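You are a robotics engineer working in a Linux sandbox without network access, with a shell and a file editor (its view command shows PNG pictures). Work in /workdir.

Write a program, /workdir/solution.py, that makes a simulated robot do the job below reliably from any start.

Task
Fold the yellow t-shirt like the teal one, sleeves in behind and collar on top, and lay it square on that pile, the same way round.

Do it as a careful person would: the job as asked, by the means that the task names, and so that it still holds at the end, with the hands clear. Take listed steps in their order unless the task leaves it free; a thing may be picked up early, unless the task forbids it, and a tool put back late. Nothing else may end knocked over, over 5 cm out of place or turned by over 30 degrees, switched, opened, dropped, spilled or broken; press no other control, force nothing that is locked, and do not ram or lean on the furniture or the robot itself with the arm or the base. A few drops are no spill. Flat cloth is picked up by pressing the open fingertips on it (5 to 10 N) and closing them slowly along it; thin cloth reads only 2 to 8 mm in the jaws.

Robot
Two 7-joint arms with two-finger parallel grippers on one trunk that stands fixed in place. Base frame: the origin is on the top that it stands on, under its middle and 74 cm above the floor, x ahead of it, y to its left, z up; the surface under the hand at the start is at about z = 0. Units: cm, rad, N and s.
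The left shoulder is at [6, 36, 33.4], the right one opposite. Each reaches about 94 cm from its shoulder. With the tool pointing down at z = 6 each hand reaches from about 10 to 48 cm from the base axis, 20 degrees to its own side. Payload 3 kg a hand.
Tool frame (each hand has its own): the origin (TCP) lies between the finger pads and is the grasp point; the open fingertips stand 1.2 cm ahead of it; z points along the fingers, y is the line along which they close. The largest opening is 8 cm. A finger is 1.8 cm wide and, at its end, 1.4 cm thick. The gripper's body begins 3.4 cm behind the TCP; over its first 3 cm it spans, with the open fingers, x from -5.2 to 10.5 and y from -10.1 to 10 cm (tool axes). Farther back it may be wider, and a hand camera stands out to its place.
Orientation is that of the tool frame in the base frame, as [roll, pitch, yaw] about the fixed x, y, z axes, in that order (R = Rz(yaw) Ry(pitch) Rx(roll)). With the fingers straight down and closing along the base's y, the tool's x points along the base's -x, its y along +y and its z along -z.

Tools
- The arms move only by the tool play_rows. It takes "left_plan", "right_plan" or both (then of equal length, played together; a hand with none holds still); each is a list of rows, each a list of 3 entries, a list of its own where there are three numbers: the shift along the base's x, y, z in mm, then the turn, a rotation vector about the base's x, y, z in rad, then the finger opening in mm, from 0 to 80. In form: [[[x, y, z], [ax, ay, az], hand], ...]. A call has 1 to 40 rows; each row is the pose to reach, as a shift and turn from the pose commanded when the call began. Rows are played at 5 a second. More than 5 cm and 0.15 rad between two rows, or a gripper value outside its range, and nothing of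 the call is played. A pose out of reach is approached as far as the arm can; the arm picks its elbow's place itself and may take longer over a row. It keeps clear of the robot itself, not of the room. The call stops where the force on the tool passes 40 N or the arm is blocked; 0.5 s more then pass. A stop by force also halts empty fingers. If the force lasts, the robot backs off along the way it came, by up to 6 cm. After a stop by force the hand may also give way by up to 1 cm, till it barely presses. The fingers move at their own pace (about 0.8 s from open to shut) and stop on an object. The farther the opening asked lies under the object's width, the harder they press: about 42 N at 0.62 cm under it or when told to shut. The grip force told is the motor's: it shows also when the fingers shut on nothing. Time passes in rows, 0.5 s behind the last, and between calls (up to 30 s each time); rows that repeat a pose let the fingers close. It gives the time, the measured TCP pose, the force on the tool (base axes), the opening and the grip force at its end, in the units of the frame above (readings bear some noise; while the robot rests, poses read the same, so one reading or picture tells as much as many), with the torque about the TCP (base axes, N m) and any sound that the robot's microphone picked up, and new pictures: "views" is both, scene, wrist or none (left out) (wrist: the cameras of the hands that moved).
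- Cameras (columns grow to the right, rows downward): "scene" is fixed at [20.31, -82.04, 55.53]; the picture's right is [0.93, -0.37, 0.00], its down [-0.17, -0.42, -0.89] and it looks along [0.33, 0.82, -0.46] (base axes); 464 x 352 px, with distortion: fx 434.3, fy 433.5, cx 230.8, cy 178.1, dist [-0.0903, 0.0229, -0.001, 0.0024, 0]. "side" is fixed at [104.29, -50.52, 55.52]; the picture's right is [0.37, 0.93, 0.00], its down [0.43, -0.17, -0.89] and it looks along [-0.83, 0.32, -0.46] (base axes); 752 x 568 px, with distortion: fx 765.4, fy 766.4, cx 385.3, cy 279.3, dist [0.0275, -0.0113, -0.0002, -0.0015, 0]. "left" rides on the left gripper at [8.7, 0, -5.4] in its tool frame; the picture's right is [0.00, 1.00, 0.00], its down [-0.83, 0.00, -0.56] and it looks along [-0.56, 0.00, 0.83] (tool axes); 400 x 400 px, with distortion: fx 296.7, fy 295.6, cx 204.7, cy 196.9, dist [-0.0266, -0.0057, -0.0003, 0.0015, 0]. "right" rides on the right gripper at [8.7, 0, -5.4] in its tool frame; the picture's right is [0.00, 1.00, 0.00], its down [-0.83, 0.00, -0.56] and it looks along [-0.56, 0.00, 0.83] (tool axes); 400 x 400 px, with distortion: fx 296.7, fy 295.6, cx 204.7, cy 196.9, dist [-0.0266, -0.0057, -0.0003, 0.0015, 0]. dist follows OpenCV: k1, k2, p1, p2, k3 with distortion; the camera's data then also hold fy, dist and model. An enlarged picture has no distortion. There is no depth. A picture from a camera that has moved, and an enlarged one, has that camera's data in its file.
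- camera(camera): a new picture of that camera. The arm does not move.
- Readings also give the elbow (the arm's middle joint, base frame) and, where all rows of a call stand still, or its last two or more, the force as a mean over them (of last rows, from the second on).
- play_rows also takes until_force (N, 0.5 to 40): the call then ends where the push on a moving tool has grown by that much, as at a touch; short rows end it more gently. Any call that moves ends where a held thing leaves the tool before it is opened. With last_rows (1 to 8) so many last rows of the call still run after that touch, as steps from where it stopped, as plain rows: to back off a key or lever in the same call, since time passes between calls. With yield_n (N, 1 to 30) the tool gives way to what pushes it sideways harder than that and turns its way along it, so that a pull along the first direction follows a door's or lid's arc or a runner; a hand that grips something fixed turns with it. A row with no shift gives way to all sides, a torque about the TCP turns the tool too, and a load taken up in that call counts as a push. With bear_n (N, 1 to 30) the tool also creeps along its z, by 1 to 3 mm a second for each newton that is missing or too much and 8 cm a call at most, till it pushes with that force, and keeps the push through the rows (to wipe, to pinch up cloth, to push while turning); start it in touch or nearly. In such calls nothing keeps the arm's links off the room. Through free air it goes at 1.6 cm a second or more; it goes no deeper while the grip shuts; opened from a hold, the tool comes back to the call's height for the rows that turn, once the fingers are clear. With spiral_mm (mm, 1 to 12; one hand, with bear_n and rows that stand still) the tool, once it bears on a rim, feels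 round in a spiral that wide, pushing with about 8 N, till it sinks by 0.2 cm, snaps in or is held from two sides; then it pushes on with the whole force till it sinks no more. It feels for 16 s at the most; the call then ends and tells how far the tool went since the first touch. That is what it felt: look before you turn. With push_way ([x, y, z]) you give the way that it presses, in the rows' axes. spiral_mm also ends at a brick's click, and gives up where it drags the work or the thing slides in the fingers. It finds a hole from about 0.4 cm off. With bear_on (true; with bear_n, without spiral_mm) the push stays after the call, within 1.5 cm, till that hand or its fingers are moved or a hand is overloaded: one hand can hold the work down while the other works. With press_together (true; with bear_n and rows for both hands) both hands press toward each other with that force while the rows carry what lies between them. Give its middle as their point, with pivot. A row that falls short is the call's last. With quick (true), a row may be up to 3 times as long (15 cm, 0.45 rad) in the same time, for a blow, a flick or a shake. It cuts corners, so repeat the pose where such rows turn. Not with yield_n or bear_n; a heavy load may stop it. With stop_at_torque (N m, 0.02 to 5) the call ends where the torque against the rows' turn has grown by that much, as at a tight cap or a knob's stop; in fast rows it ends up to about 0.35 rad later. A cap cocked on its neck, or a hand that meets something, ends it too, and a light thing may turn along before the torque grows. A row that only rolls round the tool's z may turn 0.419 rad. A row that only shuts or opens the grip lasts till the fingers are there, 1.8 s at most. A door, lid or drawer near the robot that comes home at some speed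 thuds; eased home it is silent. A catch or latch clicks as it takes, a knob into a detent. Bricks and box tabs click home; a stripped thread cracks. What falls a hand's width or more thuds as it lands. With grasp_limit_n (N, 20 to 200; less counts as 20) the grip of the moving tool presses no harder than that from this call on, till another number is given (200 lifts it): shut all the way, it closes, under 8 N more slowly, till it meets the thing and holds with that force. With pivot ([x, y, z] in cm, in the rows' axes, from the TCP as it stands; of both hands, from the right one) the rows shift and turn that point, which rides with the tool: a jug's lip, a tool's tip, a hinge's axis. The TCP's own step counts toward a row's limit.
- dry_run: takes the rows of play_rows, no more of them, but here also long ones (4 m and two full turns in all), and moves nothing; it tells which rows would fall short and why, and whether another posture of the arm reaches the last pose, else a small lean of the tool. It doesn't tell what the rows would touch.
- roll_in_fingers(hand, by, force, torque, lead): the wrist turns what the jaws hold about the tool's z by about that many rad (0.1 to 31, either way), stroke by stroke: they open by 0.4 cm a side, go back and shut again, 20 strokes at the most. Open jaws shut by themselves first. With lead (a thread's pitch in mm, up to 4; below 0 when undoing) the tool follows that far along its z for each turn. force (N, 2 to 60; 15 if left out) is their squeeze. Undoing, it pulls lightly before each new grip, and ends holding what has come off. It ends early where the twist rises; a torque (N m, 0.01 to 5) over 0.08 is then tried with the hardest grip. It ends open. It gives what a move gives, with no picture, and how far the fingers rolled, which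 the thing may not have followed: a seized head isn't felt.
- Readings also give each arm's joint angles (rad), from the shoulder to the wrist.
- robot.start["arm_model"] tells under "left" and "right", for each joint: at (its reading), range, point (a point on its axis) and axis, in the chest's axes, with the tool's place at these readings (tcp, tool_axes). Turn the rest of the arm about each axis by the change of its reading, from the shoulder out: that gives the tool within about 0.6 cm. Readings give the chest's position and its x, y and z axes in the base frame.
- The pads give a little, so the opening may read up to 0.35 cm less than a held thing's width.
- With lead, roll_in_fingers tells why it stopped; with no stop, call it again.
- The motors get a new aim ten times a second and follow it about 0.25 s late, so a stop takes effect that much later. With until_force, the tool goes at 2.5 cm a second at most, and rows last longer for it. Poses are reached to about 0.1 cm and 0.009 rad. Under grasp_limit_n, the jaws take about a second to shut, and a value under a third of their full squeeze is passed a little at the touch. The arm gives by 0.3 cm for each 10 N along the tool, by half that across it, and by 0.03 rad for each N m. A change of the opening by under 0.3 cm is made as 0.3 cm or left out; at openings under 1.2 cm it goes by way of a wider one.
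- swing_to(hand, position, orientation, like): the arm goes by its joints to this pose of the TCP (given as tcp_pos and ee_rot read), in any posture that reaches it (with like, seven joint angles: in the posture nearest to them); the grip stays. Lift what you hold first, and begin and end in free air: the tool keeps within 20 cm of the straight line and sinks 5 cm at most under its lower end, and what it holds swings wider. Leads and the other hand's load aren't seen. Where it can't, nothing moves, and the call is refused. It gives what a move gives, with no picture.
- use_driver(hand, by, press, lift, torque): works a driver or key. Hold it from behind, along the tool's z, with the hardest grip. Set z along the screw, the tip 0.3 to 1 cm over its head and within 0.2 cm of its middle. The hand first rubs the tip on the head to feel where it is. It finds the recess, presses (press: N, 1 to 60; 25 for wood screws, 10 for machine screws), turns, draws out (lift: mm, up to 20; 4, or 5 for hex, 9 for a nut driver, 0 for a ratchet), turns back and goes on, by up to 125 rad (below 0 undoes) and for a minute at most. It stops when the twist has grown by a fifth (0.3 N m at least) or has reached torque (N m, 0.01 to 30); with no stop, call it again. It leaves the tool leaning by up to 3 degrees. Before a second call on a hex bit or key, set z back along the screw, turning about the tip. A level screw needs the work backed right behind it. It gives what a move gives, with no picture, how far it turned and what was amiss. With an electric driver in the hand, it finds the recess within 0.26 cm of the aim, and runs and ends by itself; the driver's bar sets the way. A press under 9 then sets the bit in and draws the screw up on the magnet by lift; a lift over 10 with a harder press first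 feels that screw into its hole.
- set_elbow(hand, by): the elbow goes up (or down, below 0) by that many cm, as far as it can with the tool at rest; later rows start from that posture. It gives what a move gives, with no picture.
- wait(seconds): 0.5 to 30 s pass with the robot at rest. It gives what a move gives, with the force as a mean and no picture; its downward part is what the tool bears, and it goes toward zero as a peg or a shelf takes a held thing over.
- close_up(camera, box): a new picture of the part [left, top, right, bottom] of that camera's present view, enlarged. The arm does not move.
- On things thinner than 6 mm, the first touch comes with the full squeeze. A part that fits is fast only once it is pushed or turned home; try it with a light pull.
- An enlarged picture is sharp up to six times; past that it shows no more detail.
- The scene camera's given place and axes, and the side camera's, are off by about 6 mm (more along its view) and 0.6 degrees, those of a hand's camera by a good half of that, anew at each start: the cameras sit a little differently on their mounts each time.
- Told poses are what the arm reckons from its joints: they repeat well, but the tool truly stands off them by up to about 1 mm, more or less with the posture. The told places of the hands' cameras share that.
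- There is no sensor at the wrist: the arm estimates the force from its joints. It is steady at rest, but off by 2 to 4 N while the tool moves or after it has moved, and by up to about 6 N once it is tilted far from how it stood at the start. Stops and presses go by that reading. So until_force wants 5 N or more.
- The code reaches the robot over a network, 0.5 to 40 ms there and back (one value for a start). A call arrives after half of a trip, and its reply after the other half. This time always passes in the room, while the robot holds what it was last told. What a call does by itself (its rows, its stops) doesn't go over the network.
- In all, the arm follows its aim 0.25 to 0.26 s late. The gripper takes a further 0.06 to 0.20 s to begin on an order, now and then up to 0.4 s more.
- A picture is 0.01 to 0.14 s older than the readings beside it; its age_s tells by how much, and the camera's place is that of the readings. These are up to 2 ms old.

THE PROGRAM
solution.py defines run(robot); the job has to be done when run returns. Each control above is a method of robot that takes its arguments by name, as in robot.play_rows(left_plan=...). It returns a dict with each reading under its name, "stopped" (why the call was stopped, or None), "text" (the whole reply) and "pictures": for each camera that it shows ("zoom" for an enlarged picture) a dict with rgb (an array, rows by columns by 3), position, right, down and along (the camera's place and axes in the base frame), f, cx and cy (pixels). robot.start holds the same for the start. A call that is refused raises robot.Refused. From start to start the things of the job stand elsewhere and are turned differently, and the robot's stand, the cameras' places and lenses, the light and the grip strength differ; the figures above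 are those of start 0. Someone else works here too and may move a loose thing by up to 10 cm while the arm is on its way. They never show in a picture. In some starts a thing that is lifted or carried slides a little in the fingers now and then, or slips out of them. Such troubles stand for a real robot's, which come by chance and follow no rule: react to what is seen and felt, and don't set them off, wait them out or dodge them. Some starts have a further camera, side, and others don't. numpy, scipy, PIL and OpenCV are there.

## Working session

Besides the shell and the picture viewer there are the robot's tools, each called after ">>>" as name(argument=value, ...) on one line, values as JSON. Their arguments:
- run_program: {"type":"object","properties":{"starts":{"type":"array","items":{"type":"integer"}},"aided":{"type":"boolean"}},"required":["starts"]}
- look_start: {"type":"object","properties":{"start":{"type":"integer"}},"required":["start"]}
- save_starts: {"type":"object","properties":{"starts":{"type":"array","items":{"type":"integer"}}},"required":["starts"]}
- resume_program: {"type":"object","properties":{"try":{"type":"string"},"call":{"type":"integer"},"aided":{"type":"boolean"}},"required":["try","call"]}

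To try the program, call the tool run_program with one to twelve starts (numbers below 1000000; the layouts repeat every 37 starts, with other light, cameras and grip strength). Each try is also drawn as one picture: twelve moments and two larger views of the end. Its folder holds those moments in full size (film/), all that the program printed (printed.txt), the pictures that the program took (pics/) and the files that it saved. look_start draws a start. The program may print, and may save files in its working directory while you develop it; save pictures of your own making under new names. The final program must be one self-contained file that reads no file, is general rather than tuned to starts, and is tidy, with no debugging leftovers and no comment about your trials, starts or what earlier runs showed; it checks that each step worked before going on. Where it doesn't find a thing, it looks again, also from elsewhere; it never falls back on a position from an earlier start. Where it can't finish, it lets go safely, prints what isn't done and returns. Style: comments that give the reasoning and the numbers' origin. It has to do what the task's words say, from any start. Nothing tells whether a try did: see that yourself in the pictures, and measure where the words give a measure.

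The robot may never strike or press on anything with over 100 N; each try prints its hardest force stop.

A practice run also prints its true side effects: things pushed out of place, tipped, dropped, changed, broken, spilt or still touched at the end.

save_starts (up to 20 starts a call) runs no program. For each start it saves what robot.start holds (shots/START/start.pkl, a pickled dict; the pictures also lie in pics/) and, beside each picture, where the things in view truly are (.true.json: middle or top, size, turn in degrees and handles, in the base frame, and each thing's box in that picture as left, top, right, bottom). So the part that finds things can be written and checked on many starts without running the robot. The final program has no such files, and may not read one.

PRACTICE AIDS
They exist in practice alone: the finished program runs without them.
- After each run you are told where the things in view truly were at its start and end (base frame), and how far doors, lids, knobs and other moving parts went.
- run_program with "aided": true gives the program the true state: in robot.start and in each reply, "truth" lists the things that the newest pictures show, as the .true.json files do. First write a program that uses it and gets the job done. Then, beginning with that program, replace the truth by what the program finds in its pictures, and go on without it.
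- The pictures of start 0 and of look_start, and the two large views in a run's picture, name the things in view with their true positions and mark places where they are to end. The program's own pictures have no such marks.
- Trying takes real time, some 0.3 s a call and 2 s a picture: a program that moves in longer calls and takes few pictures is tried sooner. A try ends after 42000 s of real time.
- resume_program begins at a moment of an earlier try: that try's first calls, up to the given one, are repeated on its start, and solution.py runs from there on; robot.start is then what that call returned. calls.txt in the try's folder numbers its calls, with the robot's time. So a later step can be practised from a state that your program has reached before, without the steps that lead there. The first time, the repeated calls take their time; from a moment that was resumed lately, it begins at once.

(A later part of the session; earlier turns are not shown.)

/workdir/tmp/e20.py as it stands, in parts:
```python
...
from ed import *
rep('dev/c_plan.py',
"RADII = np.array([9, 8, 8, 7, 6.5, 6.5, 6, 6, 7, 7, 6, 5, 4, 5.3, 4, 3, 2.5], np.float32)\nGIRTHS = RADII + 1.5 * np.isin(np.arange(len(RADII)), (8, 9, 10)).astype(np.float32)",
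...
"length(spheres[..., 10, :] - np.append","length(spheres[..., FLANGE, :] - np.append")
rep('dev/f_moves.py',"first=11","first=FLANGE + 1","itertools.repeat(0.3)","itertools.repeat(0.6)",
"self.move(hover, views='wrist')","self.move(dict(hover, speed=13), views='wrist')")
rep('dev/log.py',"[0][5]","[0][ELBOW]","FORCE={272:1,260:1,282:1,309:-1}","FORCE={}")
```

```bash
cd /workdir; sed -i "s#'dev/c_plan.py'#'c_plan'#; s#'dev/f_moves.py'#'f_moves'#; s#'dev/log.py'#'log'#" tmp/e20.py; python tmp/e20.py; cat dev/c_plan.py dev/f_moves.py
```

```text
RADII = np.array([9, 8, 8, 7.5, 7, 6.5, 6.5, 6, 6, 7, 7, 5, 6, 5, 4, 5.3, 4, 3, 2.5], np.float32)
SHOULDER_JOINT, ELBOW, WRIST, FLANGE = 2, 6, 10, 12
GIRTHS = RADII + 1.5 * np.isin(np.arange(len(RADII)), (WRIST - 1, WRIST, FLANGE)).astype(np.float32)
BODY = np.array([(x, y, -3.4) for x in (-3.2, 3.2) for y in (-10, -5, 0, 5, 10)] + [(10.5, 0, -4)])
FINGERTIPS = np.array([(0, y, 1.2) for y in (-3.3, 0, 3.3)])
TWISTS = (0, -0.5, 0.5, -1.0, 1.0, -1.57, 1.57)
PINCH_LEANS = ((0, 0), (0.12, 0), (0.22, 0), (0.32, 0), (0.42, 0), (-0.15, 0), (-0.3, 0), (-0.42, 0), (-0.55, 0))
AIR_LEANS = ((0, 0), (0, 0.3), (0, 0.55), (0, -0.3), (0, -0.55), (-0.3, 0), (0.25, 0), (0.42, 0), (0.25, -0.3))
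PARKED = {h: np.array([pose(BASE[h] + 32 * unit(SIDE[h] * out), 42, SIDE[h] * (out - 0.8), grip=80) for out in (0.3, 0.9, 1.4)]) for h in HANDS}
PILE_HALF = np.array([9.45, 11.45])
PILE_TOP = 4.2


def tool_axes(p):
    return attitude(p.reshape(-1, 7)).as_matrix().reshape(*p.shape[:-1], 3, 3)


def links(hand, p):
    x, y, z = np.moveaxis(tool_axes(p), -1, 0)
    tcp, shoulder = p[..., :3], np.append(BASE[hand], 33.4)
    flange = tcp - 20.7 * z
    out = direction((flange - shoulder) * [1, 1, 0])
    wrist = flange - 8.8 * direction(out - z * (out * z).sum(-1, keepdims=True))
    span, way = length(wrist - shoulder)[..., None], direction(wrist - shoulder)
    along = (32.66 ** 2 - 39.28 ** 2 + span ** 2) / (2 * span)
    up = [0, 0, 1] * (way * out).sum(-1, keepdims=True) - out * way[..., 2:]
    elbow = shoulder + along * way + np.sqrt((32.66 ** 2 - along ** 2).clip(0)) * direction(up)
    leftward = np.cross([0, 0, 1], out)
    spheres = ([shoulder * [1, 1, t] + 0 * tcp for t in (0.25, 0.6, 1)] + [shoulder - 6.5 * SIDE[hand] * leftward]
               + [shoulder + t * (elbow - shoulder) for t in (0.33, 0.67, 1)]
               + [elbow + t * (wrist - elbow) for t in (0.25, 0.5, 0.75, 1)] + [wrist + 7.5 * leftward]
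               + [flange, flange + 8 * z] + [tcp - 7 * z + t * y for t in (-6.5, 0, 6.5)] + [tcp - 6 * z + 8 * x, tcp - z])
    return np.stack(spheres, -2).astype(np.float32), span[..., 0]


def posture(hand, p):
    shoulder, elbow, wrist = links(hand, p)[0][[SHOULDER_JOINT, ELBOW, WRIST]]
    out = bearing(wrist - shoulder)
    upper, fore = (np.arctan2(link[:2] @ unit(out), link[2]) for link in (elbow - shoulder, wrist - elbow))
    joints = [-SIDE[hand] * out, upper - 0.255, 0, fore - upper + 0.467, 0, np.pi - 0.212 - fore - p[4:6] @ unit(out), SIDE[hand] * (p[3] - out)]
    return [float(q) for q in joints]


def gaps(a, b, first=0):
    return (length(a[..., first:, None, :] - b[..., None, first:, :]) - GIRTHS[first:, None] - GIRTHS[first:]).min((-1, -2))


def worry(margin):
    return np.exp(-np.maximum(margin, -8) / 1.2)


def off_box(frame, half, xy):
    beyond = abs(frame.local(xy[..., :2])) - half
    return length(beyond.clip(0)) + beyond.max(-1).clip(max=0)


class Room:
    def __init__(self, ways, edges, pile):
        self.ways, self.edges, self.pile = ways, edges, pile
        self.docks, self.sites, self.pile_for_sites = [], {}, pile

    def with_pile(self, pile):
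        return Room(self.ways, self.edges, pile)

    def inside_edge(self, xy):
        return (self.edges - xy @ self.ways.T).min(-1)

    def off_pile(self, xy):
        return off_box(self.pile, PILE_HALF, xy)

    def off_robot(self, xy):
        return np.minimum.reduce([length(xy) - 5.5] + [length(xy - BASE[h]) - 9 for h in HANDS])

    def free(self, xy):
        return np.minimum.reduce([self.inside_edge(xy), self.off_pile(xy), self.off_robot(xy)])

    def footing(self, xy):
        return np.minimum(abs(self.off_pile(xy)) - 0.5, np.minimum(self.inside_edge(xy) - 1, self.off_robot(xy)))

    def height(self, xy):
        return PILE_TOP * np.clip(0.75 - self.off_pile(xy) / 2, 0, 1)

    def spot(self, xy):
        return np.append(xy, 1.5 + PILE_TOP * (self.off_pile(xy) < 0))

    def over_pile(self, track):
        lift = PILE_TOP * np.clip(2.5 - self.off_pile(track) / 2, 0, 1) * (track[:, 2] < 12)
        return track + np.outer(lift, [0, 0, 1])

    def headroom(self, poses):
        axes = np.swapaxes(tool_axes(poses), -1, -2)
        body, tips = (poses[..., None, :3] + points @ axes for points in (BODY, FINGERTIPS))
        return np.minimum.reduce([body[..., 2].min(-1) - 0.5, np.maximum(body[..., 2] - PILE_TOP, self.off_pile(body) - 0.5).min(-1),
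                                  np.maximum(tips[..., 2] - PILE_TOP + 1.5, self.off_pile(tips) - 0.8).min(-1)])

    def arm_cost(self, hand, poses):
        spheres, span = links(hand, poses)
        margins = [1.5 * (span - 22), 1.5 * (71.4 - span), 10 * (2.86 - abs(poses[..., 3] - middle_yaw(hand, poses))),
                   (length(spheres[..., :2]) - RADII).min(-1) - 1.5,
                   (length(spheres[..., FLANGE:, None, :] - spheres[..., None, :3, :]) - RADII[FLANGE:, None] - RADII[:3]).min((-1, -2)) + 0.5,
                   length(spheres[..., FLANGE, :] - np.append(BASE[OTHER[hand]], 33.4)) - 18, 3 * self.headroom(poses)]
        return spheres, worry(np.array(margins)).sum(0)


def choices(hand, track, twists, first_leans, leans):
    yaw = np.unwrap(track[:, 3])[:, None] + twists
    yaw -= 2 * np.pi * np.rint((yaw - middle_yaw(hand, track)[:, None]).mean(0) / (2 * np.pi))
    leans = np.array([first_leans] + [leans] * (len(track) - 1))[:, None]
    poses = np.zeros((*yaw.shape, leans.shape[2], 7))
    poses[..., :track.shape[1]] = track[:, None, None]
    poses[..., 3] = yaw[..., None]
    poses[..., 4:6] += unit(poses[..., 3]) * leans[..., :1] + direction(poses[..., :2] - BASE[hand]) * leans[..., 1:]
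    poses[..., :2] += 1.2 * (unit(poses[..., 3]) * leans[..., :1].clip(0) - poses[..., 4:6])
    return poses


class Plan:
    def __init__(self, room, tracks, pinching=HANDS, cost=0.0, note=None, twists=TWISTS[:5], twist_cost=0.15, leans=None):
        self.room, self.moving, self.pinching, self.extra, self.note = room, list(tracks), pinching, cost, note
        self.poses, self.costs, spheres = {}, {}, {}
        for h in HANDS:
            if h in tracks:
                air = leans or AIR_LEANS
                self.poses[h] = choices(h, np.asarray(tracks[h], float), twists, leans or (PINCH_LEANS if h in pinching else air), air)
                liking = twist_cost * np.abs(twists)[:, None] + 0.2 * length(self.poses[h][..., 4:6])
            else:
                self.poses[h], liking = PARKED[h][None, :, None], 0.02 * np.arange(3)[:, None]
            spheres[h], cost = room.arm_cost(h, self.poses[h])
            if h in tracks and h in pinching:
                above = self.poses[h][0].copy()
                above[..., :3] -= 12 * tool_axes(above)[..., 2]
                cost[0] = np.maximum(cost[0], room.arm_cost(h, above)[1]) + 0.8 * length(above[..., 4:6])
            self.costs[h] = cost + liking
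        a, b = (spheres[h].reshape(len(spheres[h]), -1, 3) for h in HANDS)
        apart = np.sqrt(abs((a * a).sum(-1)[:, :, None] + (b * b).sum(-1)[:, None] - 2 * a @ b.transpose(0, 2, 1)))
        apart = apart.reshape(-1, *spheres['left'].shape[1:4], *spheres['right'].shape[1:4])
        self.meeting = worry(((apart - GIRTHS[:, None, None, None]).min(3) - GIRTHS).min(-1))
        self.choose()

    def choose(self):
        total = self.meeting + self.costs['left'][..., None, None] + self.costs['right'][:, None, None]
        each = total.min((2, 4))
        overall = (each.mean(0) + each.max(0)) / 2
        twists = np.unravel_index(overall.argmin(), overall.shape)
        self.cost, self.stops = self.extra + overall.min(), []
        for k, table in enumerate(total[:, twists[0], :, twists[1]]):
            leans = np.unravel_index(table.argmin(), table.shape)
            self.stops.append({h: self.poses[h][k % len(self.poses[h]), twist, lean] for h, twist, lean in zip(HANDS, twists, leans)})

    def shun(self, hand, poses, weights):
        for p, weight in zip(poses, weights):
            d = self.poses[hand] - p
            self.costs[hand] += weight * np.exp(-(length(d[..., :3]) / 3.5) ** 2 - (d[..., 3] / 0.5) ** 2 - (length(d[..., 4:6]) / 0.2) ** 2)
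        self.choose()


def reach_cost(points):
    cost = 0
    for hand in HANDS:
        xy, z, other = points[hand][..., :2], points[hand][..., 2], points[OTHER[hand]][..., :2]
        radius, way = length(xy - BASE[hand]), direction(xy - BASE[hand])
        farthest = 11 + np.sqrt(72 ** 2 - (z - 12.7) ** 2)
        cost = cost + worry(radius - 20) + worry(farthest - radius) + worry(length(xy) - 14) + worry(length(xy - BASE[OTHER[hand]]) - 19)
        for thing, gap in ((other, 8), (np.zeros(2), 8)):
            aside = -SIDE[hand] * (way[..., 0] * (thing - xy)[..., 1] - way[..., 1] * (thing - xy)[..., 0])
            cost = cost + worry(np.where(((thing - xy) * way).sum(-1) < 0, aside, length(thing - xy)) / 2 - gap / 2).clip(max=8)
    return cost


Pinch = collections.namedtuple('Pinch', 'opening thickness least further')
AT_SEAM = Pinch(30, 0, 0.14, 0.8)
AT_TIP = Pinch(28, 0.2, 0.14, 0.8)
AT_CORNER = Pinch(30, 0, 0.22, 0.6)
AT_OPEN_HEM = Pinch(42, 0, 0.32, 1.3)
AT_STRIP = Pinch(40, 0.15, 0.26, 0.3)
AT_PACKET = Pinch(42, 0.5, 0.28, 0.4)


class Setback(Exception):
    pass


class NoWay(Setback):
    pass


class Lost(Exception):
    pass


def at_speed(stops, speed):
    return [dict(stop, speed=speed) for stop in stops]


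def spaced(stop, more):
    return {h: shifted(stop[h], more / 2 * direction((stop[h] - stop[OTHER[h]])[:2])) for h in HANDS}


class Worker:
    def __init__(self, robot):
        self.arms = Arms(robot)
        self.holding = set()
        self.room = self.plan = None
        self.failed_plans = []
        self.gains = dict.fromkeys(HANDS, np.ones(3))
        self.empty_pinches = self.alarms = 0
        self.let_go = np.full((2, 2), 999.0)
        self.dice = np.random.default_rng(0)

    def move(self, *stops, **options):
        if not self.arms.move(*stops, **options):
            self.failed_plans += [self.plan] if self.plan and 'left the' not in str(self.arms.reading['stopped']) else []
            raise Setback(self.arms.reading['stopped'] or 'an arm fell short')
        self.check_hold()

    def check_hold(self):
        if any(self.arms.width(h) < 0.08 for h in self.holding):
            raise Setback('the cloth slipped out of the fingers')

    def swing(self, goal):
        todo = list(goal)
        for _ in range(2):
            todo = [h for h in todo if not self.arms.swing(h, goal[h])]
        if todo and len(goal) == 2:
            first, second = todo[0], OTHER[todo[0]]
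            if any(self.arms.swing(second, p) for p in PARKED[second]):
                todo = [h for h in (first, second) if not self.arms.swing(h, goal[h])]
        return todo

    def picture(self, hand):
        return balanced(self.arms.picture(hand), self.gains[hand])

    def look(self, target):
        for ahead, apart in ((15, 27), (22, 32), (12, 38)):
            if not self.swing({h: camera_pose(np.array([0.5 * target[0] + ahead, 0.6 * target[1] + apart * SIDE[h], 56]), target) for h in HANDS}):
                break
        return [self.picture(h) for h in HANDS]

    def watch(self, hand, target, height):
        offsets = np.vstack([[0, 0], *(r * unit(np.arange(6) * np.pi / 3) for r in (11, 22))])
        eyes = np.array([(*(target + offset), height) for offset in offsets for _ in range(5)])
        poses = np.array([camera_pose(eye, target, middle_yaw(hand, target) + 0.9 * (k % 5 - 2)) for k, eye in enumerate(eyes)])
        spheres, cost = self.room.arm_cost(hand, poses)
        theirs = links(OTHER[hand], self.arms.now(OTHER[hand]))[0]
        seen = np.c_[target + np.vstack([[0, 0], 13 * unit(np.arange(6) * np.pi / 3)]), np.zeros(7)]
        sight = np.linspace(eyes[:, None], seen, 8).transpose(1, 0, 2, 3).reshape(len(eyes), -1, 1, 3)
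        cost += worry(gaps(spheres, theirs) - 2) + 0.5 * worry((length(sight - theirs) - RADII).min((1, 2)) / 2)
        cost += 0.015 * length(eyes[:, :2] - target) + 0.03 * abs(poses[:, 3] - self.arms.now(hand)[3])
        if not any(self.arms.swing(hand, p) for p in poses[np.argsort(cost)[:8]]):
            raise NoWay('no way to a place to look from')
        return [self.picture(hand)]

    def first_clash(self, room, stops):
        steps, ends = self.arms.steps(stops)
        poses = {h: np.array([step.get(h, self.arms.now(h)) for step in steps]) for h in HANDS}
        meet = gaps(*(links(h, poses[h])[0] for h in HANDS), first=FLANGE + 1) < 0
        for hands, bad in [(HANDS, meet)] + [([h], room.headroom(poses[h]) < 0) for h in steps[0]]:
            if bad[2:].any():
                LOG('   clash', hands, 'stop', int(np.searchsorted(ends, 2 + bad[2:].argmax())))
                return hands, int(np.searchsorted(ends, 2 + bad[2:].argmax()))
        return None

    def ready_poses(self, plan, variety):
        offsets = np.vstack([[0, 0], *(r * unit(np.arange(6) * np.pi / 3) for r in (4, 8))])
        poses, spheres, costs = {}, {}, {}
        for h, first in plan.stops[0].items():
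            above = [shifted(backed(first, up), offset) for up in (17, 24) for offset in offsets]
            poses[h] = np.array([self.arms.now(h)] if h in self.holding else above if h in plan.pinching else [first])
            spheres[h], cost = self.room.arm_cost(h, poses[h])
            costs[h] = (cost + worry(links(h, poses[h])[1] - 23) + worry(length(poses[h][:, :2]) - 16)
                        + 0.03 * length(poses[h][:, :3] - first[:3]) + variety * self.dice.random(len(cost)))
        total = costs['left'][:, None] + costs['right'] + worry((gaps(spheres['left'][:, None], spheres['right']) - 3) / 2)
        return {h: poses[h][k] for h, k in zip(HANDS, np.unravel_index(total.argmin(), total.shape)) if h not in self.holding}

    def approach(self, plans):
        for failed, plan, hand in itertools.product(self.failed_plans[-3:], plans, HANDS):
            plan.shun(hand, [stop[hand] for stop in failed.stops], itertools.repeat(0.6))
        swings = 0
        for attempt in range(60):
            plan = self.plan = min(plans, key=lambda p: p.cost)
            ready, miss = self.ready_poses(plan, 0.15 * swings), None
            if attempt % 12 == 11 or any(length((self.arms.now(h) - p)[:3]) > 13 or abs((self.arms.now(h) - p)[3]) > 1.1 for h, p in ready.items()):
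                swings += 1
                if swings > 8:
                    break
                refused = self.swing(ready)
                miss = refused and (refused, 0)
            stops = [{h: stop[h] for h in plan.moving} for stop in plan.stops]
            hover = {h: backed(p, 9, 55) if h in plan.pinching else p for h, p in stops[0].items()}
            miss = miss or self.first_clash(plan.room, [hover, *stops]) or self.arms.first_miss([hover, *stops])
            if not miss:
                LOG('plan cost', plan.cost, 'extra', plan.extra, 'tries', attempt, 'swings', swings)
                return plan, hover, stops
            for hand, other_plan in itertools.product(miss[0], plans):
                other_plan.shun(hand, [plan.stops[max(miss[1] - back, 0)][hand] for back in (1, 2)], (0.8, 0.25))
        raise NoWay('the arms have no way for the next step')

    def pinch(self, poses, pinches):
        low = {h: changed(p, p[2] + 0.12 + pinches[h].thickness + 0.5 * length(p[4:6]), pinches[h].opening) for h, p in poses.items()}
        shut = {h: changed(p, grip=0) for h, p in low.items()}
        self.move({h: backed(p, 2.0) for h, p in low.items()}, dict(low, speed=6))
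        self.arms.move(low, low, shut, shut, bear_n=8, push_way=[0, 0, -1])

    def take(self, shape, plans):
        if not plans:
            raise NoWay('no place to take the cloth to')
        plan, hover, stops = self.approach(plans)
        if plan.pinching:
            self.move(dict(hover, speed=13), views='wrist')
            change = max(shape.change(balanced(self.arms.reading['pictures'][h], self.gains[h]), stops[0][h][:2]) for h in plan.pinching)
            self.alarms = self.alarms + 1 if change > 0.15 * (1 + self.alarms) else 0
            if self.alarms:
                raise Setback('the shirt has been moved')
            self.pinch({h: stops[0][h] for h in plan.pinching}, plan.pinching)
            for _ in range(2):
                thin = {h: pinch for h, pinch in plan.pinching.items() if not pinch.least <= self.arms.width(h) < 1.5}
                if thin:
                    LOG('REPINCH', list(thin), [self.arms.width(h) for h in thin])
                    clear = [{h: backed(self.arms.now(h), 0.8) for h in thin}, {h: backed(self.arms.now(h), 2.5, thin[h].opening) for h in thin}]
                    self.arms.move(*clear) or self.move(*clear)
                    for stop, h in itertools.product(stops if len(plan.moving) == 2 else [], thin):
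                        stop[h] = shifted(stop[h], thin[h].further * direction((stop[OTHER[h]] - stop[h])[:2]))
                    self.pinch({h: stops[0][h] for h in thin}, thin)
            self.holding |= set(plan.pinching)
            self.empty_pinches = self.empty_pinches + 1 if any(not 0.14 <= self.arms.width(h) < 1.5 for h in plan.pinching) else 0
            if self.empty_pinches:
                raise Setback('a pinch caught nothing')
        return stops[1:], plan.note

    def lifted(self):
        return {h: shifted(self.arms.now(h), (0, 0, 1.2)) for h in self.holding}

    def release(self, hands, onward=None):
        self.holding -= set(hands)
        if hands:
            self.arms.move({h: changed(self.arms.now(h), grip=20 if onward else 32) for h in hands})
            if onward:
                self.arms.move(dict({h: changed(onward[h], grip=32) for h in hands}, speed=8))
            self.arms.move({h: backed(self.arms.now(h), 4) for h in hands}, {h: backed(self.arms.now(h), 12, 80) for h in hands})

    def carry_and_lay(self, stops, feel=0.0, speeds=(23, 22, 11), sweep=False):
        if feel:
            self.move(self.lifted(), *at_speed(stops[:4], speeds[0]))
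            self.arms.move(dict(spaced(stops[4], feel), speed=2.5), until_force=6)
            self.check_hold()
            lacking = length((stops[4]['left'] - stops[4]['right'])[:2]) + feel - length((self.arms.now('left') - self.arms.now('right'))[:2])
            LOG('stretch lacking', lacking)
            stops = [spaced(stop, -max(lacking, 0)) for stop in stops]
        else:
            self.move(self.lifted(), *at_speed([*stops[:3], stops[4]], speeds[0]))
        onward = stops.pop() if sweep else None
        self.move(*at_speed(stops[5:-1], speeds[1]), *at_speed(stops[-1:], speeds[2]))
        self.let_go = np.array([stops[-1][h][:2] for h in HANDS])
        self.release(HANDS, onward)

    def see_pile(self, pics, near, beyond=0):
        flaw, pile = find_pile(pics, near.origin)
        LOG('   pile', flaw, pile and (near.local(pile.origin).round(1).tolist(), round(np.degrees(wrap(pile.angle - near.angle)), 1)))
        if flaw < 0.45 and length(pile.origin - near.origin) >= beyond:
            self.room.pile = Frame(pile.origin, near.angle + wrap(4 * (pile.angle - near.angle)) / 4)
        return flaw < 0.45

    def watch_pile(self, target):
        hand = min(HANDS, key=lambda h: length(target - BASE[h]))
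        self.swing({OTHER[hand]: PARKED[OTHER[hand]][0]})
        return self.watch(hand, target, 46)

    def push_pile(self, goal, loaded):
        plan, hover, stops = self.approach(push_plans(self.room, goal, loaded))
        hand, = hover
        beside, touch, *_, end = (stop[hand] for stop in stops)
        LOG('PUSH', hand, self.room.pile.local(goal.origin), 'lean', length(touch[4:6]), 'yaw', wrap(touch[3] - goal.angle), 'at', self.room.pile.local(touch[:2]))
        self.move(hover, {hand: backed(beside, 4)}, {hand: beside, 'speed': 8}, {hand: touch, 'speed': 6})
        self.arms.move({hand: end, 'speed': 9})
        now = self.arms.now(hand)
        self.room.pile = Frame(goal.origin + (now - end)[:2], goal.angle)
        clear = shifted(now, 0.6 * (beside - touch)[:2])
        self.move({hand: clear}, {hand: backed(clear, 12, 80)})

    def move_bare_pile(self, goal):
        for _ in range(3):
            before = self.room.pile.origin
            if length(before - goal.origin) > NEAR_ENOUGH:
                self.push_pile(goal, loaded=False)
            expected = self.room.pile
            self.see_pile(self.watch_pile(expected.origin), expected) or self.see_pile(self.look((before + expected.origin) / 2), expected)
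            LOG.truth(LOG.last, 'PUSHED')
            if length(self.room.pile.origin - goal.origin) <= NEAR_ENOUGH:
                return
```

```bash
cd /workdir; cat dev/d_shirt.py
```

```text
FOLDS = (7.9, 8.9)
STRETCH = 0.7
SPREAD = 0.6
HALF_OUTLINE = np.array([(0, -1.3), (3, -1.1), (4.3, -0.7), (5.15, -0.15), (6.3, -1), (13.8, -4), (19.5, -7.2), (25.1, -11.4),
                         (19.9, -19.1), (16.3, -18), (16.3, -43), (0, -43)])
SHOULDER = np.array([FOLDS[1] + 1.2, -3.8])
CUFF = np.array([23.2, -11.7])
HEM_CORNER = np.array([15.0, -41.7])
HEM_FOLD = np.array([FOLDS[0] + 1.4, -41.6])
CHORD = SHOULDER[1] - HEM_FOLD[1]
PACKET_GRIP = np.array([FOLDS[1] - 0.8, -20])
FOLD_TWIST_COST = 0.9
CARRY_TWIST_COST = 1.1


def fold_line(y):
    return np.interp(y, (-43, -4), FOLDS)


class Frame:
    def __init__(self, origin, angle, sign=1):
        self.origin, self.angle, self.sign = np.asarray(origin, float), angle, sign
        self.axes = np.array([sign * unit(angle - np.pi / 2), unit(angle)])

    def __call__(self, points):
        points = np.array(points, float)
        points[..., :2] = self.origin + points[..., :2] @ self.axes
        return points

    def local(self, xy):
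        return (xy - self.origin) @ self.axes.T


def patch(xs, ys):
    return np.array([(x, y) for x in xs for y in ys], float)


def mirrored(half):
    return np.vstack([half, half[::-1] * [-1, 1]])


def along_edges(polygon, step=0.5):
    walked = np.r_[0, np.cumsum(length(np.diff(polygon, axis=0)))]
    return np.stack([np.interp(np.linspace(0, walked[-1], int(walked[-1] / step) + 2), walked, c) for c in polygon.T], -1)


def pair(hand, a, b):
    return dict(zip((hand, OTHER[hand]), np.broadcast_arrays(np.asarray(a, float), np.asarray(b, float))))


def either_way(a, b):
    return [(0, pair(hand, a, b)) for hand in HANDS]


def on_table(points):
    return np.c_[points, [1.5] * len(points)][:, None]


def placed(frame, tracks):
    return {h: frame(track) for h, track in tracks.items()}


def facing(tracks):
    return {h: np.c_[tracks[h], bearing(tracks[OTHER[h]] - tracks[h])] for h in HANDS}


def swept(tracks):
    ends = along_edges(np.hstack([track[:, :2] for track in tracks.values()]), 7)
    return np.linspace(ends[:, :2], ends[:, 2:], 7).reshape(-1, 2)


def trail(end, way, hang, drag):
    rows = np.array([(hang + drag, hang + 5), ((hang + drag) / 2 - 1.5, hang / 2 + 1), (5, 6.5), (0, 2.7)])
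    return np.c_[end - rows[:, :1] * way, rows[:, 1]]


def side_tracks(drag, chord=CHORD):
    return [trail(SHOULDER - [0, down], (1, 0), 35, drag) for down in (0, chord)]


def with_sweep(track, by):
    return np.vstack([track, track[-1] + by])


def end_tracks(kind, half, drag):
    if kind == 'shoulders':
        return [trail((x, -4.6), (0, 1), 39, drag) for x in (half, -half)]
    return [with_sweep(trail((x, HEM_CORNER[1]), (0, -1), 42, drag), (0, -3.5, -0.5)) for x in (half, -half)]


def arc(start, end, z, end_z):
    start, end = np.asarray(start, float), np.asarray(end, float)
    radius = max(length(end - start) / 2, 2)
    return np.array([(*(start + t * (end - start)), z + t * (end_z - z) + up * radius)
                     for t, up in ((0, 0), (0.17, 0.55), (0.5, 0.85), (0.83, 0.52), (1, 0))])


def carried(grips, tracks):
    t = np.array([0.08, 0.35, 0.7, 1])
    start, end = np.array([grips[h] for h in HANDS]), np.array([tracks[h][0] for h in HANDS])
    across = [(left - right)[:2] for left, right in (start, end)]
    turns = [np.pi / 2 + wrap(bearing(d) - np.pi / 2) for d in across]
    half = min(length(start[0] - start[1]), length(across[1])) / 2 * unit(turns[0] + t * (turns[1] - turns[0]))
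    middle = (np.outer(1 - t, start.mean(0)) + np.outer(t, end.mean(0)))[:, :2]
    z = np.maximum(end[0, 2] * np.array([0.42, 0.8, 1, 1]), start[:, 2].max())
    return {h: np.vstack([grips[h], np.c_[middle + SIDE[h] * half, z], tracks[h]]) for h in HANDS}


def corner_hand(room):
    return 'right' if room.pile.axes[0, 1] > 0 else 'left'


def landing(room, xs=(-PACKET_GRIP[0], PACKET_GRIP[0]), hang=20):
    drag = 8
    rows = np.array([(hang + drag + 1, hang + 5), (hang + drag, hang - 0.5), (8.5, hang / 2 + 1.5), (2.5, 6), (0, 2.7)]) + [1.35 - hang / 2, PILE_TOP]
    return pair(corner_hand(room), *(room.pile(np.c_[[x] * len(rows), rows]) for x in xs))


def push_plans(room, goal, loaded):
    by = room.pile.local(goal.origin)
    outward = -np.sign(by) * (abs(by) == abs(by).max())
    across = outward[::-1] * [-1, 1]
    bare, plans = room.with_pile(Frame((999, 0), 0)), []
    for hand, stance in itertools.product(HANDS, PUSH_STANCES[:3] if loaded else PUSH_STANCES):
        if max(length(frame.origin - BASE[hand]) for frame in (room.pile, goal)) < 85:
            lean = (stance.sideways * across - stance.ahead * outward) @ goal.axes
            steer = 0 if stance.opening else np.clip(-20 * direction(by) @ across, -5, 5)
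            for aside in [np.sign(stance.sideways) + steer] + ([-2.5, 2.5] if outward[0] and stance.opening else []):
                face = outward * (PILE_HALF + 0.7) + aside * across
                points = [room.pile(face + 2.3 * outward), *np.linspace(room.pile(face), goal(face), 4)]
                track = [pose(point, stance.z, bearing(outward @ goal.axes), lean, stance.opening) for point in points]
                cost = 0.1 * abs(aside) + 0.5 * stance.ahead + (0 if stance.opening else 0.5)
                plans.append(Plan(bare, {hand: track}, [hand], cost, twists=(stance.twist,), twist_cost=0, leans=[(0, 0)]))
    return plans


def push_cost(room, goal, loaded=False):
    distance = length(goal.origin - room.pile.origin)
    return min([plan.cost for plan in push_plans(room, goal, loaded)] + [3.5]) + 0.02 * distance if distance > 1 else 0


def way_of(pile, goal):
    return np.linspace(pile(PILE_OUTLINE[::6]), goal(PILE_OUTLINE[::6]), 20).reshape(-1, 2)


def way_is_clear(room, goal):
    way = way_of(room.pile, goal)
    return room.inside_edge(way).min() > -3 and room.off_robot(way).min() > min(1, room.off_robot(room.pile(PILE_OUTLINE)).min() - 1.5)


def waiting_rooms(room):
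    yield room
    for way in (-1, 1):
        goals = (Frame(room.pile([way * x, 0]), room.pile.angle) for x in range(48, 5, -3))
        for goal in goals:
            if way_is_clear(room, goal) and push_cost(room, goal) + push_cost(room.with_pile(goal), room.pile) < 0.6 + 0.035 * length(goal.origin - room.pile.origin):
                yield room.with_pile(goal)
                break


def find_docks(room, home):
    docks = []
    for by in [(x, 0) for x in range(-36, 19, 3)] + [(0, y) for y in range(9, 36, 3)]:
        there = room.with_pile(Frame(home(by), home.angle))
        if way_is_clear(room, there.pile):
            cost = CARE * Plan(there, facing(landing(there)), (), twist_cost=0.5).cost
            docks.append((cost + (push_cost(room, there.pile) + push_cost(there, home, loaded=True) if cost < 6 else 9), there.pile))
    least = min(cost for cost, _ in docks)
    LOG('docks', [(round(float(cost), 1), home.local(there.origin).round().tolist()) for cost, there in sorted(docks, key=lambda dock: dock[0])[:4]])
    return [(cost - least, dock) for cost, dock in docks if cost < least + 3]


def docking_costs(room, packet):
    costs = []
    for cost, dock in room.docks:
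        middle, half = Frame((room.pile.origin + dock.origin) / 2, dock.angle), abs(dock.local(room.pile.origin)) / 2
        costs.append(cost + worry(off_box(middle, PILE_HALF + half, packet).min(-1) - 1.5) + worry(off_box(dock, PILE_HALF, packet).min(-1) - 3.5))
    return np.array(costs)


def best_dock(room, packet, grips, count=2):
    costs, rated = docking_costs(room, packet), []
    for k in np.argsort(costs)[:count]:
        dock = room.docks[k][1]
        there = room.with_pile(dock) if length(dock.origin - room.pile.origin) > NEAR_ENOUGH else room
        rated.append((costs[k] + CARE * Plan(there, facing(carried(grips, landing(there))), twists=TWISTS[:3], twist_cost=CARRY_TWIST_COST).cost, there.pile))
    return min(rated, key=lambda dock: dock[0])


CARE = 2
NEAR_ENOUGH = 5.5
PILE_OUTLINE = along_edges(mirrored(np.array([(0, 10.3), (3, 10.5), (5, 11.1), (6.6, 9.9), (8.7, 9.1), (9.2, 8), (9, -2), (8.7, -9), (7.7, -10.7), (0, -11.4)])))
Stance = collections.namedtuple('Stance', 'twist ahead sideways z opening')
PUSH_STANCES = [Stance(0, 0.45, 0, 1.75, 80), Stance(0, 0.45, 0.28, 2.05, 0), Stance(0, 0.45, -0.28, 2.05, 0),
                Stance(0, 0, 0, 2.3, 80), Stance(np.pi, 0, 0, 2.3, 80), Stance(np.pi, 0.25, 0, 1.9, 80)]
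Lay = collections.namedtuple('Lay', 'tracks bare pinches loose later cost drag sign packet', defaults=((), 0, 0, 1, ()))
Site = collections.namedtuple('Site', 'total cost frame lay')


def cone_lays(hand):
    held = (0, 37, 22)
    tracks = pair(hand, [(0, 4, 51), held, held], [(0, -12, 75), (0, -3, 1.5), (0, 6, 1.5)])
    yield Lay(tracks, patch((-3, 3), (-3, 7)), np.array([(0.0, 2)]), patch((-6, 6), (15, 30)))


def onward(room, kind, grips, share=1.0):
    costs = {hand: least_cost(room, kind, [hand]) for hand in HANDS}
    return [(share * min(costs[hand] - min(costs.values()), 8), pair(hand, *on_table(grips))) for hand in HANDS]


def wide_lays(hand, room):
    for drag, short, sign in itertools.product((4, 9, 14), (0, 8), (1, -1)):
        rows = np.array([(0, short - 32 - drag, 37), (0, short - 15 - drag / 2, 18), (0, min(short - 4, -1), 6 + max(short - 3, 0)), (0, 0, 2.6)])
        shoulders = np.array([(20.4, short - 12.9), (1.6, short - 27.8)])
        top = np.array([(17, -21), (10, -27), (-13, -30), (-14, -21), (-8, -12), (8, -12)]) + [0, short]
        yield Lay(pair(hand, rows + [23, 0, 0], rows - [23, 0, 0]), np.array([(-23.0, 0), (-17, -6), (17, -6)]), shoulders, top,
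                  [onward(room, 'shoulders', shoulders[::way], 0.5) for way in (1, -1)], 0.06 * (14 - drag) + 0.07 * short, drag, sign)


def side_lays(hand, room):
    far = np.array([CUFF, HEM_CORNER, SHOULDER]) * [-1, 1]
    flap = pair(hand, *(arc(p, (-2 * fold_line(p[1]) - p[0], p[1]), 1.5, 3)[::2] for p in far[:2]))
    half = either_way(*(arc((way * (FOLDS[0] - 0.6), -41.9), (way * (FOLDS[0] - 0.6), -6), 1.5, 4)[[0, 2, 3, 4]] for way in (1, -1)))
    for drag, sign in itertools.product((4, 9, 14), (1, -1)):
        corners = pair(corner_hand(room), *on_table([PACKET_GRIP * [sign, 1], PACKET_GRIP * [-sign, 1]]))
        yield Lay(pair(hand, *side_tracks(drag)), patch((-9, 0, 9), np.linspace(-43, 0, 9)), far, patch([-16.3], np.linspace(-43, -5, 6)),
                  [[(0, flap)], half, [(0, corners)]], 0.06 * (14 - drag), drag, sign, along_edges(mirrored(np.array([(0, 0), (9.5, 0), (9.5, -22.5), (0, -22.5)])), 7))


def end_lays(hand, room, kind):
    side_sites = {(h, site.frame.sign): site for h in HANDS for site in sites(room, 'side', h)[::-1]}
    grips = np.array([SHOULDER, HEM_FOLD])
    least = min(site.total for site in side_sites.values())
    later = [[(site.total - least, pair(h, *on_table(grips) * [-sign, 1, 1])) for (h, sign), site in side_sites.items()]]
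    if kind == 'shoulders':
        later.append(onward(room, 'hem', [HEM_CORNER, HEM_CORNER * [-1, 1]]))
    for drag, cost in ((3, 1.2), (7, 0.4), (11, 0)):
        yield Lay(pair(hand, *end_tracks(kind, 12 if kind == 'shoulders' else 15, drag)), patch((-8, 0, 8), np.linspace(-38, -8 if kind == 'shoulders' else -2, 7)),
                  mirrored(np.array([SHOULDER, HALF_OUTLINE[10]])), mirrored(np.array([(16.3, -30), (18, -18), (18, -6), (5, 0)])), later, cost, drag)


def find_sites(room, lays, count):
    spots = patch(np.arange(8, 66, 2.0), np.arange(-44, 45, 2.0))
    spots = spots[room.free(spots) > 1]
    found = []
    for lay, angle in itertools.product(lays, np.radians(np.arange(0, 360, 10))):
        turned = Frame((0, 0), angle, lay.sign)
        if direction(turned(lay.tracks['left'][-1] - lay.tracks['right'][-1])[:2])[1] < -0.45:
            continue
        origins = spots - turned(lay.bare.mean(0))
        cost = lay.cost + worry(room.free(origins[:, None] + turned(lay.bare)).min(1) - 0.5)
        origins, cost = np.c_[origins, 0 * cost][cost < 5, None], cost[cost < 5]
        if not len(cost):
            continue
        at = lambda points: origins[..., :2] + turned(points)
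        cost += (worry(room.footing(at(lay.pinches)) - 1.5).clip(max=3) + 0.6 * (room.off_pile(at(lay.pinches)) < 0)).sum(1)
        cost += 1.5 * (1 - np.clip(room.free(at(lay.loose)) / 4 + 0.5, 0, 1)).mean(1)
        cost += worry(room.off_robot(at(swept(lay.tracks))).min(1) - 1)
        ends = at([track[-1, :2] for track in lay.tracks.values()])
        cost += worry(room.inside_edge(ends).min(1) / 2 + 1.5) + worry(room.off_pile(ends).min(1) - 3).clip(max=1.5)
        reach = lambda tracks: reach_cost({h: origins + turned(track) for h, track in tracks.items()}).max(1) / 2
        total = cost + reach(lay.tracks) + sum(np.min([extra + reach(tracks) for extra, tracks in step], 0) for step in lay.later)
        if len(lay.packet):
            hem = at(patch((-FOLDS[0], FOLDS[0]), [-43]))
            cramped = worry(np.minimum(room.off_robot(hem), room.off_pile(hem) + 3).min(1) / 2 - 4.5).clip(max=3)
            cost, total = cost + cramped, total + cramped + docking_costs(room, at(lay.packet)).min(0)
        found += [Site(total[i], cost[i], Frame(origins[i, 0, :2], angle, lay.sign), lay) for i in np.argsort(total)[:5:2]]
    rated = []
    for _, cost, frame, lay in sorted(found, key=lambda site: site.total)[:count]:
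        twist_cost = FOLD_TWIST_COST if len(lay.packet) else 0.15
        arms = lambda tracks, pinching=HANDS: Plan(room, facing(placed(frame, tracks)), pinching, twists=TWISTS[:3], twist_cost=twist_cost if pinching else 0.15).cost
        later = [min(extra + arms(tracks) for extra, tracks in step) for step in lay.later]
        if len(lay.packet):
            grips = {h: track[0] for h, track in placed(frame, lay.later[-1][0][1]).items()}
            later = [later[0], CARE * later[1], best_dock(room, frame(lay.packet), grips)[0]]
        cost += sum(later)
        rated.append(Site(cost + arms(lay.tracks, ()), cost, frame, lay))
    return sorted(rated, key=lambda site: site.total)


def sites(room, kind, hand):
    if length(room.pile.origin - room.pile_for_sites.origin) > 4:
        room.sites, room.pile_for_sites = {}, room.pile
    if (kind, hand) not in room.sites:
        lays = dict(cone=cone_lays(hand), wide=wide_lays(hand, room), side=side_lays(hand, room)).get(kind, end_lays(hand, room, kind))
        room.sites[kind, hand] = find_sites(room, lays, dict(cone=10, side=50).get(kind, 20))
        LOG('sites', kind, hand, [round(float(s.total), 1) for s in room.sites[kind, hand][:3]])
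    return room.sites[kind, hand]


def least_cost(room, kind, hands=HANDS):
    return min([site.total for hand in hands for site in sites(room, kind, hand)] + [20])
```

```bash
cd /workdir; cat dev/e_see.py dev/x17.py
```

```text
def is_print(rgb, saturation=0.3):
    h, s, v = hsv(rgb)
    return ((h < 20) | (h > 345) | ((h > 74) & (h < 150))) & (s > saturation) & (v > 0.1)


def is_shirt(rgb):
    return is_yellow(rgb) | is_print(rgb, 0.55)


def unhidden(pic):
    v, u = np.indices(pic['rgb'].shape[:2])
    return ((v - pic['cy']) / pic['f'] < 0.24) | (abs(u - pic['cx']) / pic['f'] < 0.3)


def signed_distance(mask):
    return np.where(mask, ndimage.distance_transform_edt(mask) - 0.5, 0.5 - ndimage.distance_transform_edt(~mask))


class Shape:
    def __init__(self, pics, centre, z, test=is_shirt):
        self.grid = grid = Grid(centre, 45, 0.25)
        self.pics, self.z = pics, z(grid.xy) if callable(z) else np.full((grid.n, grid.n), z)
        depths = []
        for pic in pics:
            vote = grid.sample(pic, np.where(test(pic['rgb']), 1, -1) * unhidden(pic), self.z)
            seen = abs(vote) > 1e-3
            if (vote > 0).any():
                nearest = ndimage.distance_transform_edt(~seen, return_distances=False, return_indices=True)
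                blob = ndimage.binary_fill_holes(ndimage.binary_opening(vote[tuple(nearest)] > 0, iterations=2))
                depths.append(np.where(ndimage.binary_closing(seen), signed_distance(blob) * grid.step, np.nan))
        low, high = (how.reduce(depths + [np.full_like(self.z, np.nan)]) for how in (np.fmin, np.fmax))
        both = np.nan_to_num(low + np.minimum(high - low, 0.8) / 2, nan=-1)
        self.mask = ndimage.binary_fill_holes(largest(ndimage.gaussian_filter(both, 1) > 0))
        self.points = grid.xy[self.mask]
        self.area = len(self.points) * grid.step ** 2
        self.depth = signed_distance(self.mask) * grid.step
        self.printed = ((self.depth > 2) & (sum(grid.sample(p, is_print(p['rgb']), self.z) for p in pics) > 0.5)).sum() * grid.step ** 2
        self.outline = np.zeros((0, 2))
        if self.area:
            ring = max(cv2.findContours(self.mask.astype(np.uint8), cv2.RETR_EXTERNAL, cv2.CHAIN_APPROX_NONE)[0], key=len)
            ring = ndimage.gaussian_filter1d(grid.origin + grid.step * ring[:, 0, ::-1], 1.0, axis=0, mode='wrap')
            self.outline = along_edges(ring if cv2.contourArea(ring.astype(np.float32), True) > 0 else ring[::-1], 0.25)

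    def inside(self, xy):
        return self.grid.read(self.depth, np.asarray(xy, float))

    def raised(self, xy):
        return np.concatenate([xy, self.grid.read(self.z, xy)[..., None]], -1)

    def extent(self, frame, axis, ats, way):
        local = frame.local(self.points)
        return np.array([way * (way * local[abs(local[:, 1 - axis] - at) < 0.4, axis]).max(initial=-99) for at in ats])

    def tip(self, near, way, reach, room, inset=1.15):
        points = self.grid.xy[(self.depth > inset) & (length(self.grid.xy - near) < reach)]
        points = points[room.footing(points) > 1]
        return points[np.argmax(points @ way)] if len(points) else None

    def change(self, pic, spot):
        near = Grid(spot, 7, 0.5)
        rows = np.indices(pic['rgb'].shape[:2])[0]
        vote = near.sample(pic, np.where(is_shirt(pic['rgb']), 1, -1) * ((rows - pic['cy']) / pic['f'] < 0.22), self.raised(near.xy)[..., 2])
        depth = self.inside(near.xy)
        gone, come = (((sign * depth > 1.5) & (sign * vote < -0.5)).mean() for sign in (1, -1))
        LOG('   still', gone, come)
        return max(gone, come / 2)

    def lobes(self, room):
        core = self.depth > min(4.5, 0.8 * self.depth.max())
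        beyond, nearest = ndimage.distance_transform_edt(~core, return_indices=True)
        beyond = beyond * self.grid.step * (self.depth > 1.1) * (room.footing(self.grid.xy) > 1.3)
        found = []
        for _ in range(6):
            index = np.unravel_index(beyond.argmax(), beyond.shape)
            spot = self.grid.xy[index]
            found.append((beyond[index], spot, bearing(self.grid.xy[tuple(nearest[:, index[0], index[1]])] - spot)))
            beyond[length(self.grid.xy - spot) < 6] = 0
        return found

    def corners(self):
        ring, found = self.outline, []
        arm = np.arange(6, 45)
        for i in range(len(ring)):
            lines = []
            for part in (ring[(i + arm) % len(ring)], ring[(i - arm) % len(ring)]):
                middle = part.mean(0)
                spread, axes = np.linalg.eigh(np.cov((part - middle).T))
                lines.append((middle, axes[:, 1] * np.sign(axes[:, 1] @ (middle - ring[i])), np.sqrt(abs(spread[0]))))
            (p, u, rough_u), (q, v, rough_v) = lines
            angle = np.arccos(np.clip(u @ v, -1, 1))
            if not 0.95 < angle < 2.0 or self.inside(ring[i] + 3 * (u + v)) < 1:
                continue
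            apex = p + u * np.linalg.solve(np.c_[u, -v], q - p)[0]
            found.append(Corner(rough_u + rough_v + 0.3 * length(apex - ring[i]) + 0.6 * abs(angle - 1.5), apex, (u, v)))
        best = []
        for corner in sorted(found, key=lambda c: c.flaw):
            if all(length(corner.apex - other.apex) > 6 for other in best):
                best.append(corner)
        return best


Corner = collections.namedtuple('Corner', 'flaw apex edges')
OUTLINE = along_edges(mirrored(HALF_OUTLINE), 0.6)
FLAT_SIDE = OUTLINE[OUTLINE[:, 0] > -5.8]
TOP_EDGE = FLAT_SIDE[(FLAT_SIDE[:, 1] > -8) | (FLAT_SIDE[:, 0] > 19)]
COLLAR = OUTLINE[(abs(OUTLINE[:, 0]) < 8.3) & (OUTLINE[:, 1] > -5)]
NECKLINE = along_edges(np.array([(-2, -6.8), (0, -7.2), (2, -6.8), (3.7, -5.7), (5, -4)]), 0.3)


def misfit(misses):
    return float(np.sqrt(np.mean(np.minimum(np.square(misses), 1.44))))


def fit(shape, points, frame):
    def misses(p):
        depth = shape.inside(Frame(p[:2], p[2] / 20, frame.sign)(points))
        return depth - np.clip(np.median(depth), -0.7, 0.7)
    found = optimize.least_squares(misses, [*frame.origin, 20 * frame.angle], loss='cauchy', f_scale=0.6, max_nfev=40)
    return misfit(found.fun), Frame(found.x[:2], found.x[2] / 20, frame.sign)


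def find_folded(shape):
    middle, _, degrees = cv2.minAreaRect(shape.outline.astype(np.float32))
    return sorted((fit(shape, PILE_OUTLINE, Frame(middle, np.radians(degrees + 90 * k))) for k in range(4)), key=lambda f: f[0])


def find_pile(pics, near):
    shape = Shape(pics, near, PILE_TOP - 0.4, is_teal)
    return find_folded(shape)[0] if shape.area > 300 else (np.inf, None)


def find_tops(shape):
    ring, found = shape.outline, []
    cuff, collar = HALF_OUTLINE[7], HALF_OUTLINE[3]
    for sign in (1, -1):
        other = np.roll(ring, -93 * sign, 0)
        angles = np.pi / 2 + bearing(other - ring) - bearing((collar - cuff) * [sign, 1])
        frames = [Frame(p - Frame((0, 0), a, sign)((cuff + collar) / 2), a, sign) for p, a in zip((ring + other)[::2] / 2, angles[::2])]
        rough = np.minimum(abs(shape.inside([f(TOP_EDGE) for f in frames])), 2.5).mean(1)
        minima = np.flatnonzero(rough == ndimage.minimum_filter1d(rough, 11, mode='wrap'))
        for i in minima[np.argsort(rough[minima])[:3]]:
            flaw, frame = fit(shape, TOP_EDGE, frames[i])
            collar_flaw, own = fit(shape, COLLAR, frame)
            if flaw < 0.37:
                found.append((flaw, frame))
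            elif flaw < 0.56 and collar_flaw < 0.23 and length(own.origin - frame.origin) < 2:
                found.append((flaw, own))
    return sorted(found, key=lambda f: f[0])


def neckline_contrast(shape, frame):
    normal = direction(np.gradient(NECKLINE, axis=0)) @ [[0, 1], [-1, 0]]
    shifts = patch(np.arange(-1.2, 1.3, 0.2), np.arange(-1, 1.1, 0.2))[:, None]
    best = 0
    for pic in shape.pics:
        light = np.log(cv2.GaussianBlur(pic['rgb'].astype(np.float32).sum(-1), (0, 0), 0.6) + 1)
        outer, seam, inner = (cv2.remap(light, *project(pic, shape.raised(frame(NECKLINE + shifts + d * normal))), cv2.INTER_LINEAR) for d in (-0.55, 0, 0.55))
        dark = ndimage.uniform_filter1d(np.minimum(outer, inner) - seam, 5, axis=1)
        best = max(best, np.percentile(dark, 30, axis=1).max())
    return best


def face_up(shape, frame):
    return shape.printed > 1.5 or neckline_contrast(shape, frame) > 0.025


def hem_frame(corner, across, along):
    sign = np.sign(wrap(bearing(across) - bearing(along)))
    turned = Frame((0, 0), bearing(along + unit(bearing(across) - sign * np.pi / 2)), sign)
    return Frame(corner.apex - turned(HALF_OUTLINE[10]), turned.angle, sign)


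def find_flat_sides(shape, corners):
    for corner in corners:
        for across, along in itertools.permutations(corner.edges):
            hem = hem_frame(corner, across, along)
            fits = [fit(shape, COLLAR, Frame(hem([x, 0]), hem.angle, hem.sign)) for x in (-3, 0, 3)]
            for flaw, collar in sorted(fits, key=lambda f: f[0]):
                x, y = hem.local(collar.origin)
                LOG('   flat?', corner.apex, flaw, x, y, wrap(collar.angle - hem.angle)) if abs(x) < 8 and abs(y) < 8 else None
                if flaw < 0.3 and -4 < x < 2.5 and abs(y) < 3 and abs(wrap(collar.angle - hem.angle)) < 0.3:
                    yield flaw + 0.1 * abs(x), collar, hem
                    break


def squared(shape, heading):
    middle, _, degrees = cv2.minAreaRect(shape.outline.astype(np.float32))
    frame = Frame(middle, min(np.radians(degrees + 90 * np.arange(4)), key=lambda a: abs(wrap(a - heading))))
    reach = np.ptp(frame.local(shape.outline)[:, 1]) / 2
    ys = np.linspace(2.5 - reach, reach - 5, 10)
    slope, shift = np.polyfit(ys, (shape.extent(frame, 0, ys, 1) + shape.extent(frame, 0, ys, -1)) / 2, 1)
    return Frame(frame([shift, 0]), frame.angle - np.arctan(slope))


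def measure_packet(shape, heading):
    frame = squared(shape, heading)
    local = frame.local(shape.outline)
    size = np.ptp(local, axis=0)
    frame = Frame(frame([0, local[:, 1].min() + size[1] / 2]), frame.angle)
    LOG('packet size', size, 'sides', *(shape.extent(frame, 0, np.linspace(-8, 7, 6), way).round(1) for way in (1, -1)), 'ends', *(shape.extent(frame, 1, np.arange(-7.5, 8, 2.5), way).round(1) for way in (1, -1)))
    return frame, size


def untidiness(shape, pile):
    both = Shape(shape.pics, pile.origin, PILE_TOP + 0.5, lambda rgb: is_teal(rgb) | is_shirt(rgb))
    own, whole = (np.percentile(pile.local(s.outline), (2, 98), axis=0) for s in (shape, both))
    off = max(abs(own - [-PILE_HALF, PILE_HALF]).max(), abs(whole - own).max())
    size = abs(own[1] - own[0] - 2 * PILE_HALF).max()
    frame, span = measure_packet(shape, pile.angle)
    ats = np.outer(span[::-1] / 2 - 1, np.linspace(-1, 1, 30))
    sides = np.array([way * shape.extent(frame, axis, ats[axis], way) for axis in (0, 1) for way in (1, -1)])
    sides[2] -= np.interp(abs(ats[1]), *HALF_OUTLINE[:6].T)
    jut = (sides.max(1) - np.percentile(sides, 70, axis=1)).max()
    LOG('LANDED own', own, 'whole', whole, 'off', off, 'size', own[1] - own[0], 'jut', jut)
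    return max(off / 2.5, size / 2.5, jut / 1.5)


class Done(Exception):
    pass


class Test(Job):
    def see_shirt(self):
        shape = Job.see_shirt(self)
        if time.time() - LOG.t0 > CAP - dict(open=1500, side=900, strip=600, packet=300).get(self.stage, -600):
            raise Done
        return shape

    def close_ups(self):
        for camera in ('scene', 'side'):
            try:
                pic = self.arms.robot.camera(camera=camera)['pictures'][camera]
                u, v = project(pic, np.append(self.room.pile.origin, 4.0))
                r = pic['f'] * 19 / length(np.append(self.room.pile.origin, 4.0) - pic['position'])
                rows, cols = pic['rgb'].shape[:2]
                self.arms.robot.close_up(camera=camera, box=[int(max(u - r, 0)), int(max(v - 0.75 * r, 0)), int(min(u + r, cols)), int(min(v + 0.75 * r, rows))])
            except Exception as e:
                LOG('no', camera, str(e)[:50])

    def check_landing(self, shape):
        self.close_ups()
        return Job.check_landing(self, shape)


def run(robot):
    global CAP
    CAP = 135 * 60
    try:
        Test(robot).run()
    except Done:
        LOG('END capped')
    except Exception:
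        import traceback
        LOG('FAILED', traceback.format_exc()[-900:])
```

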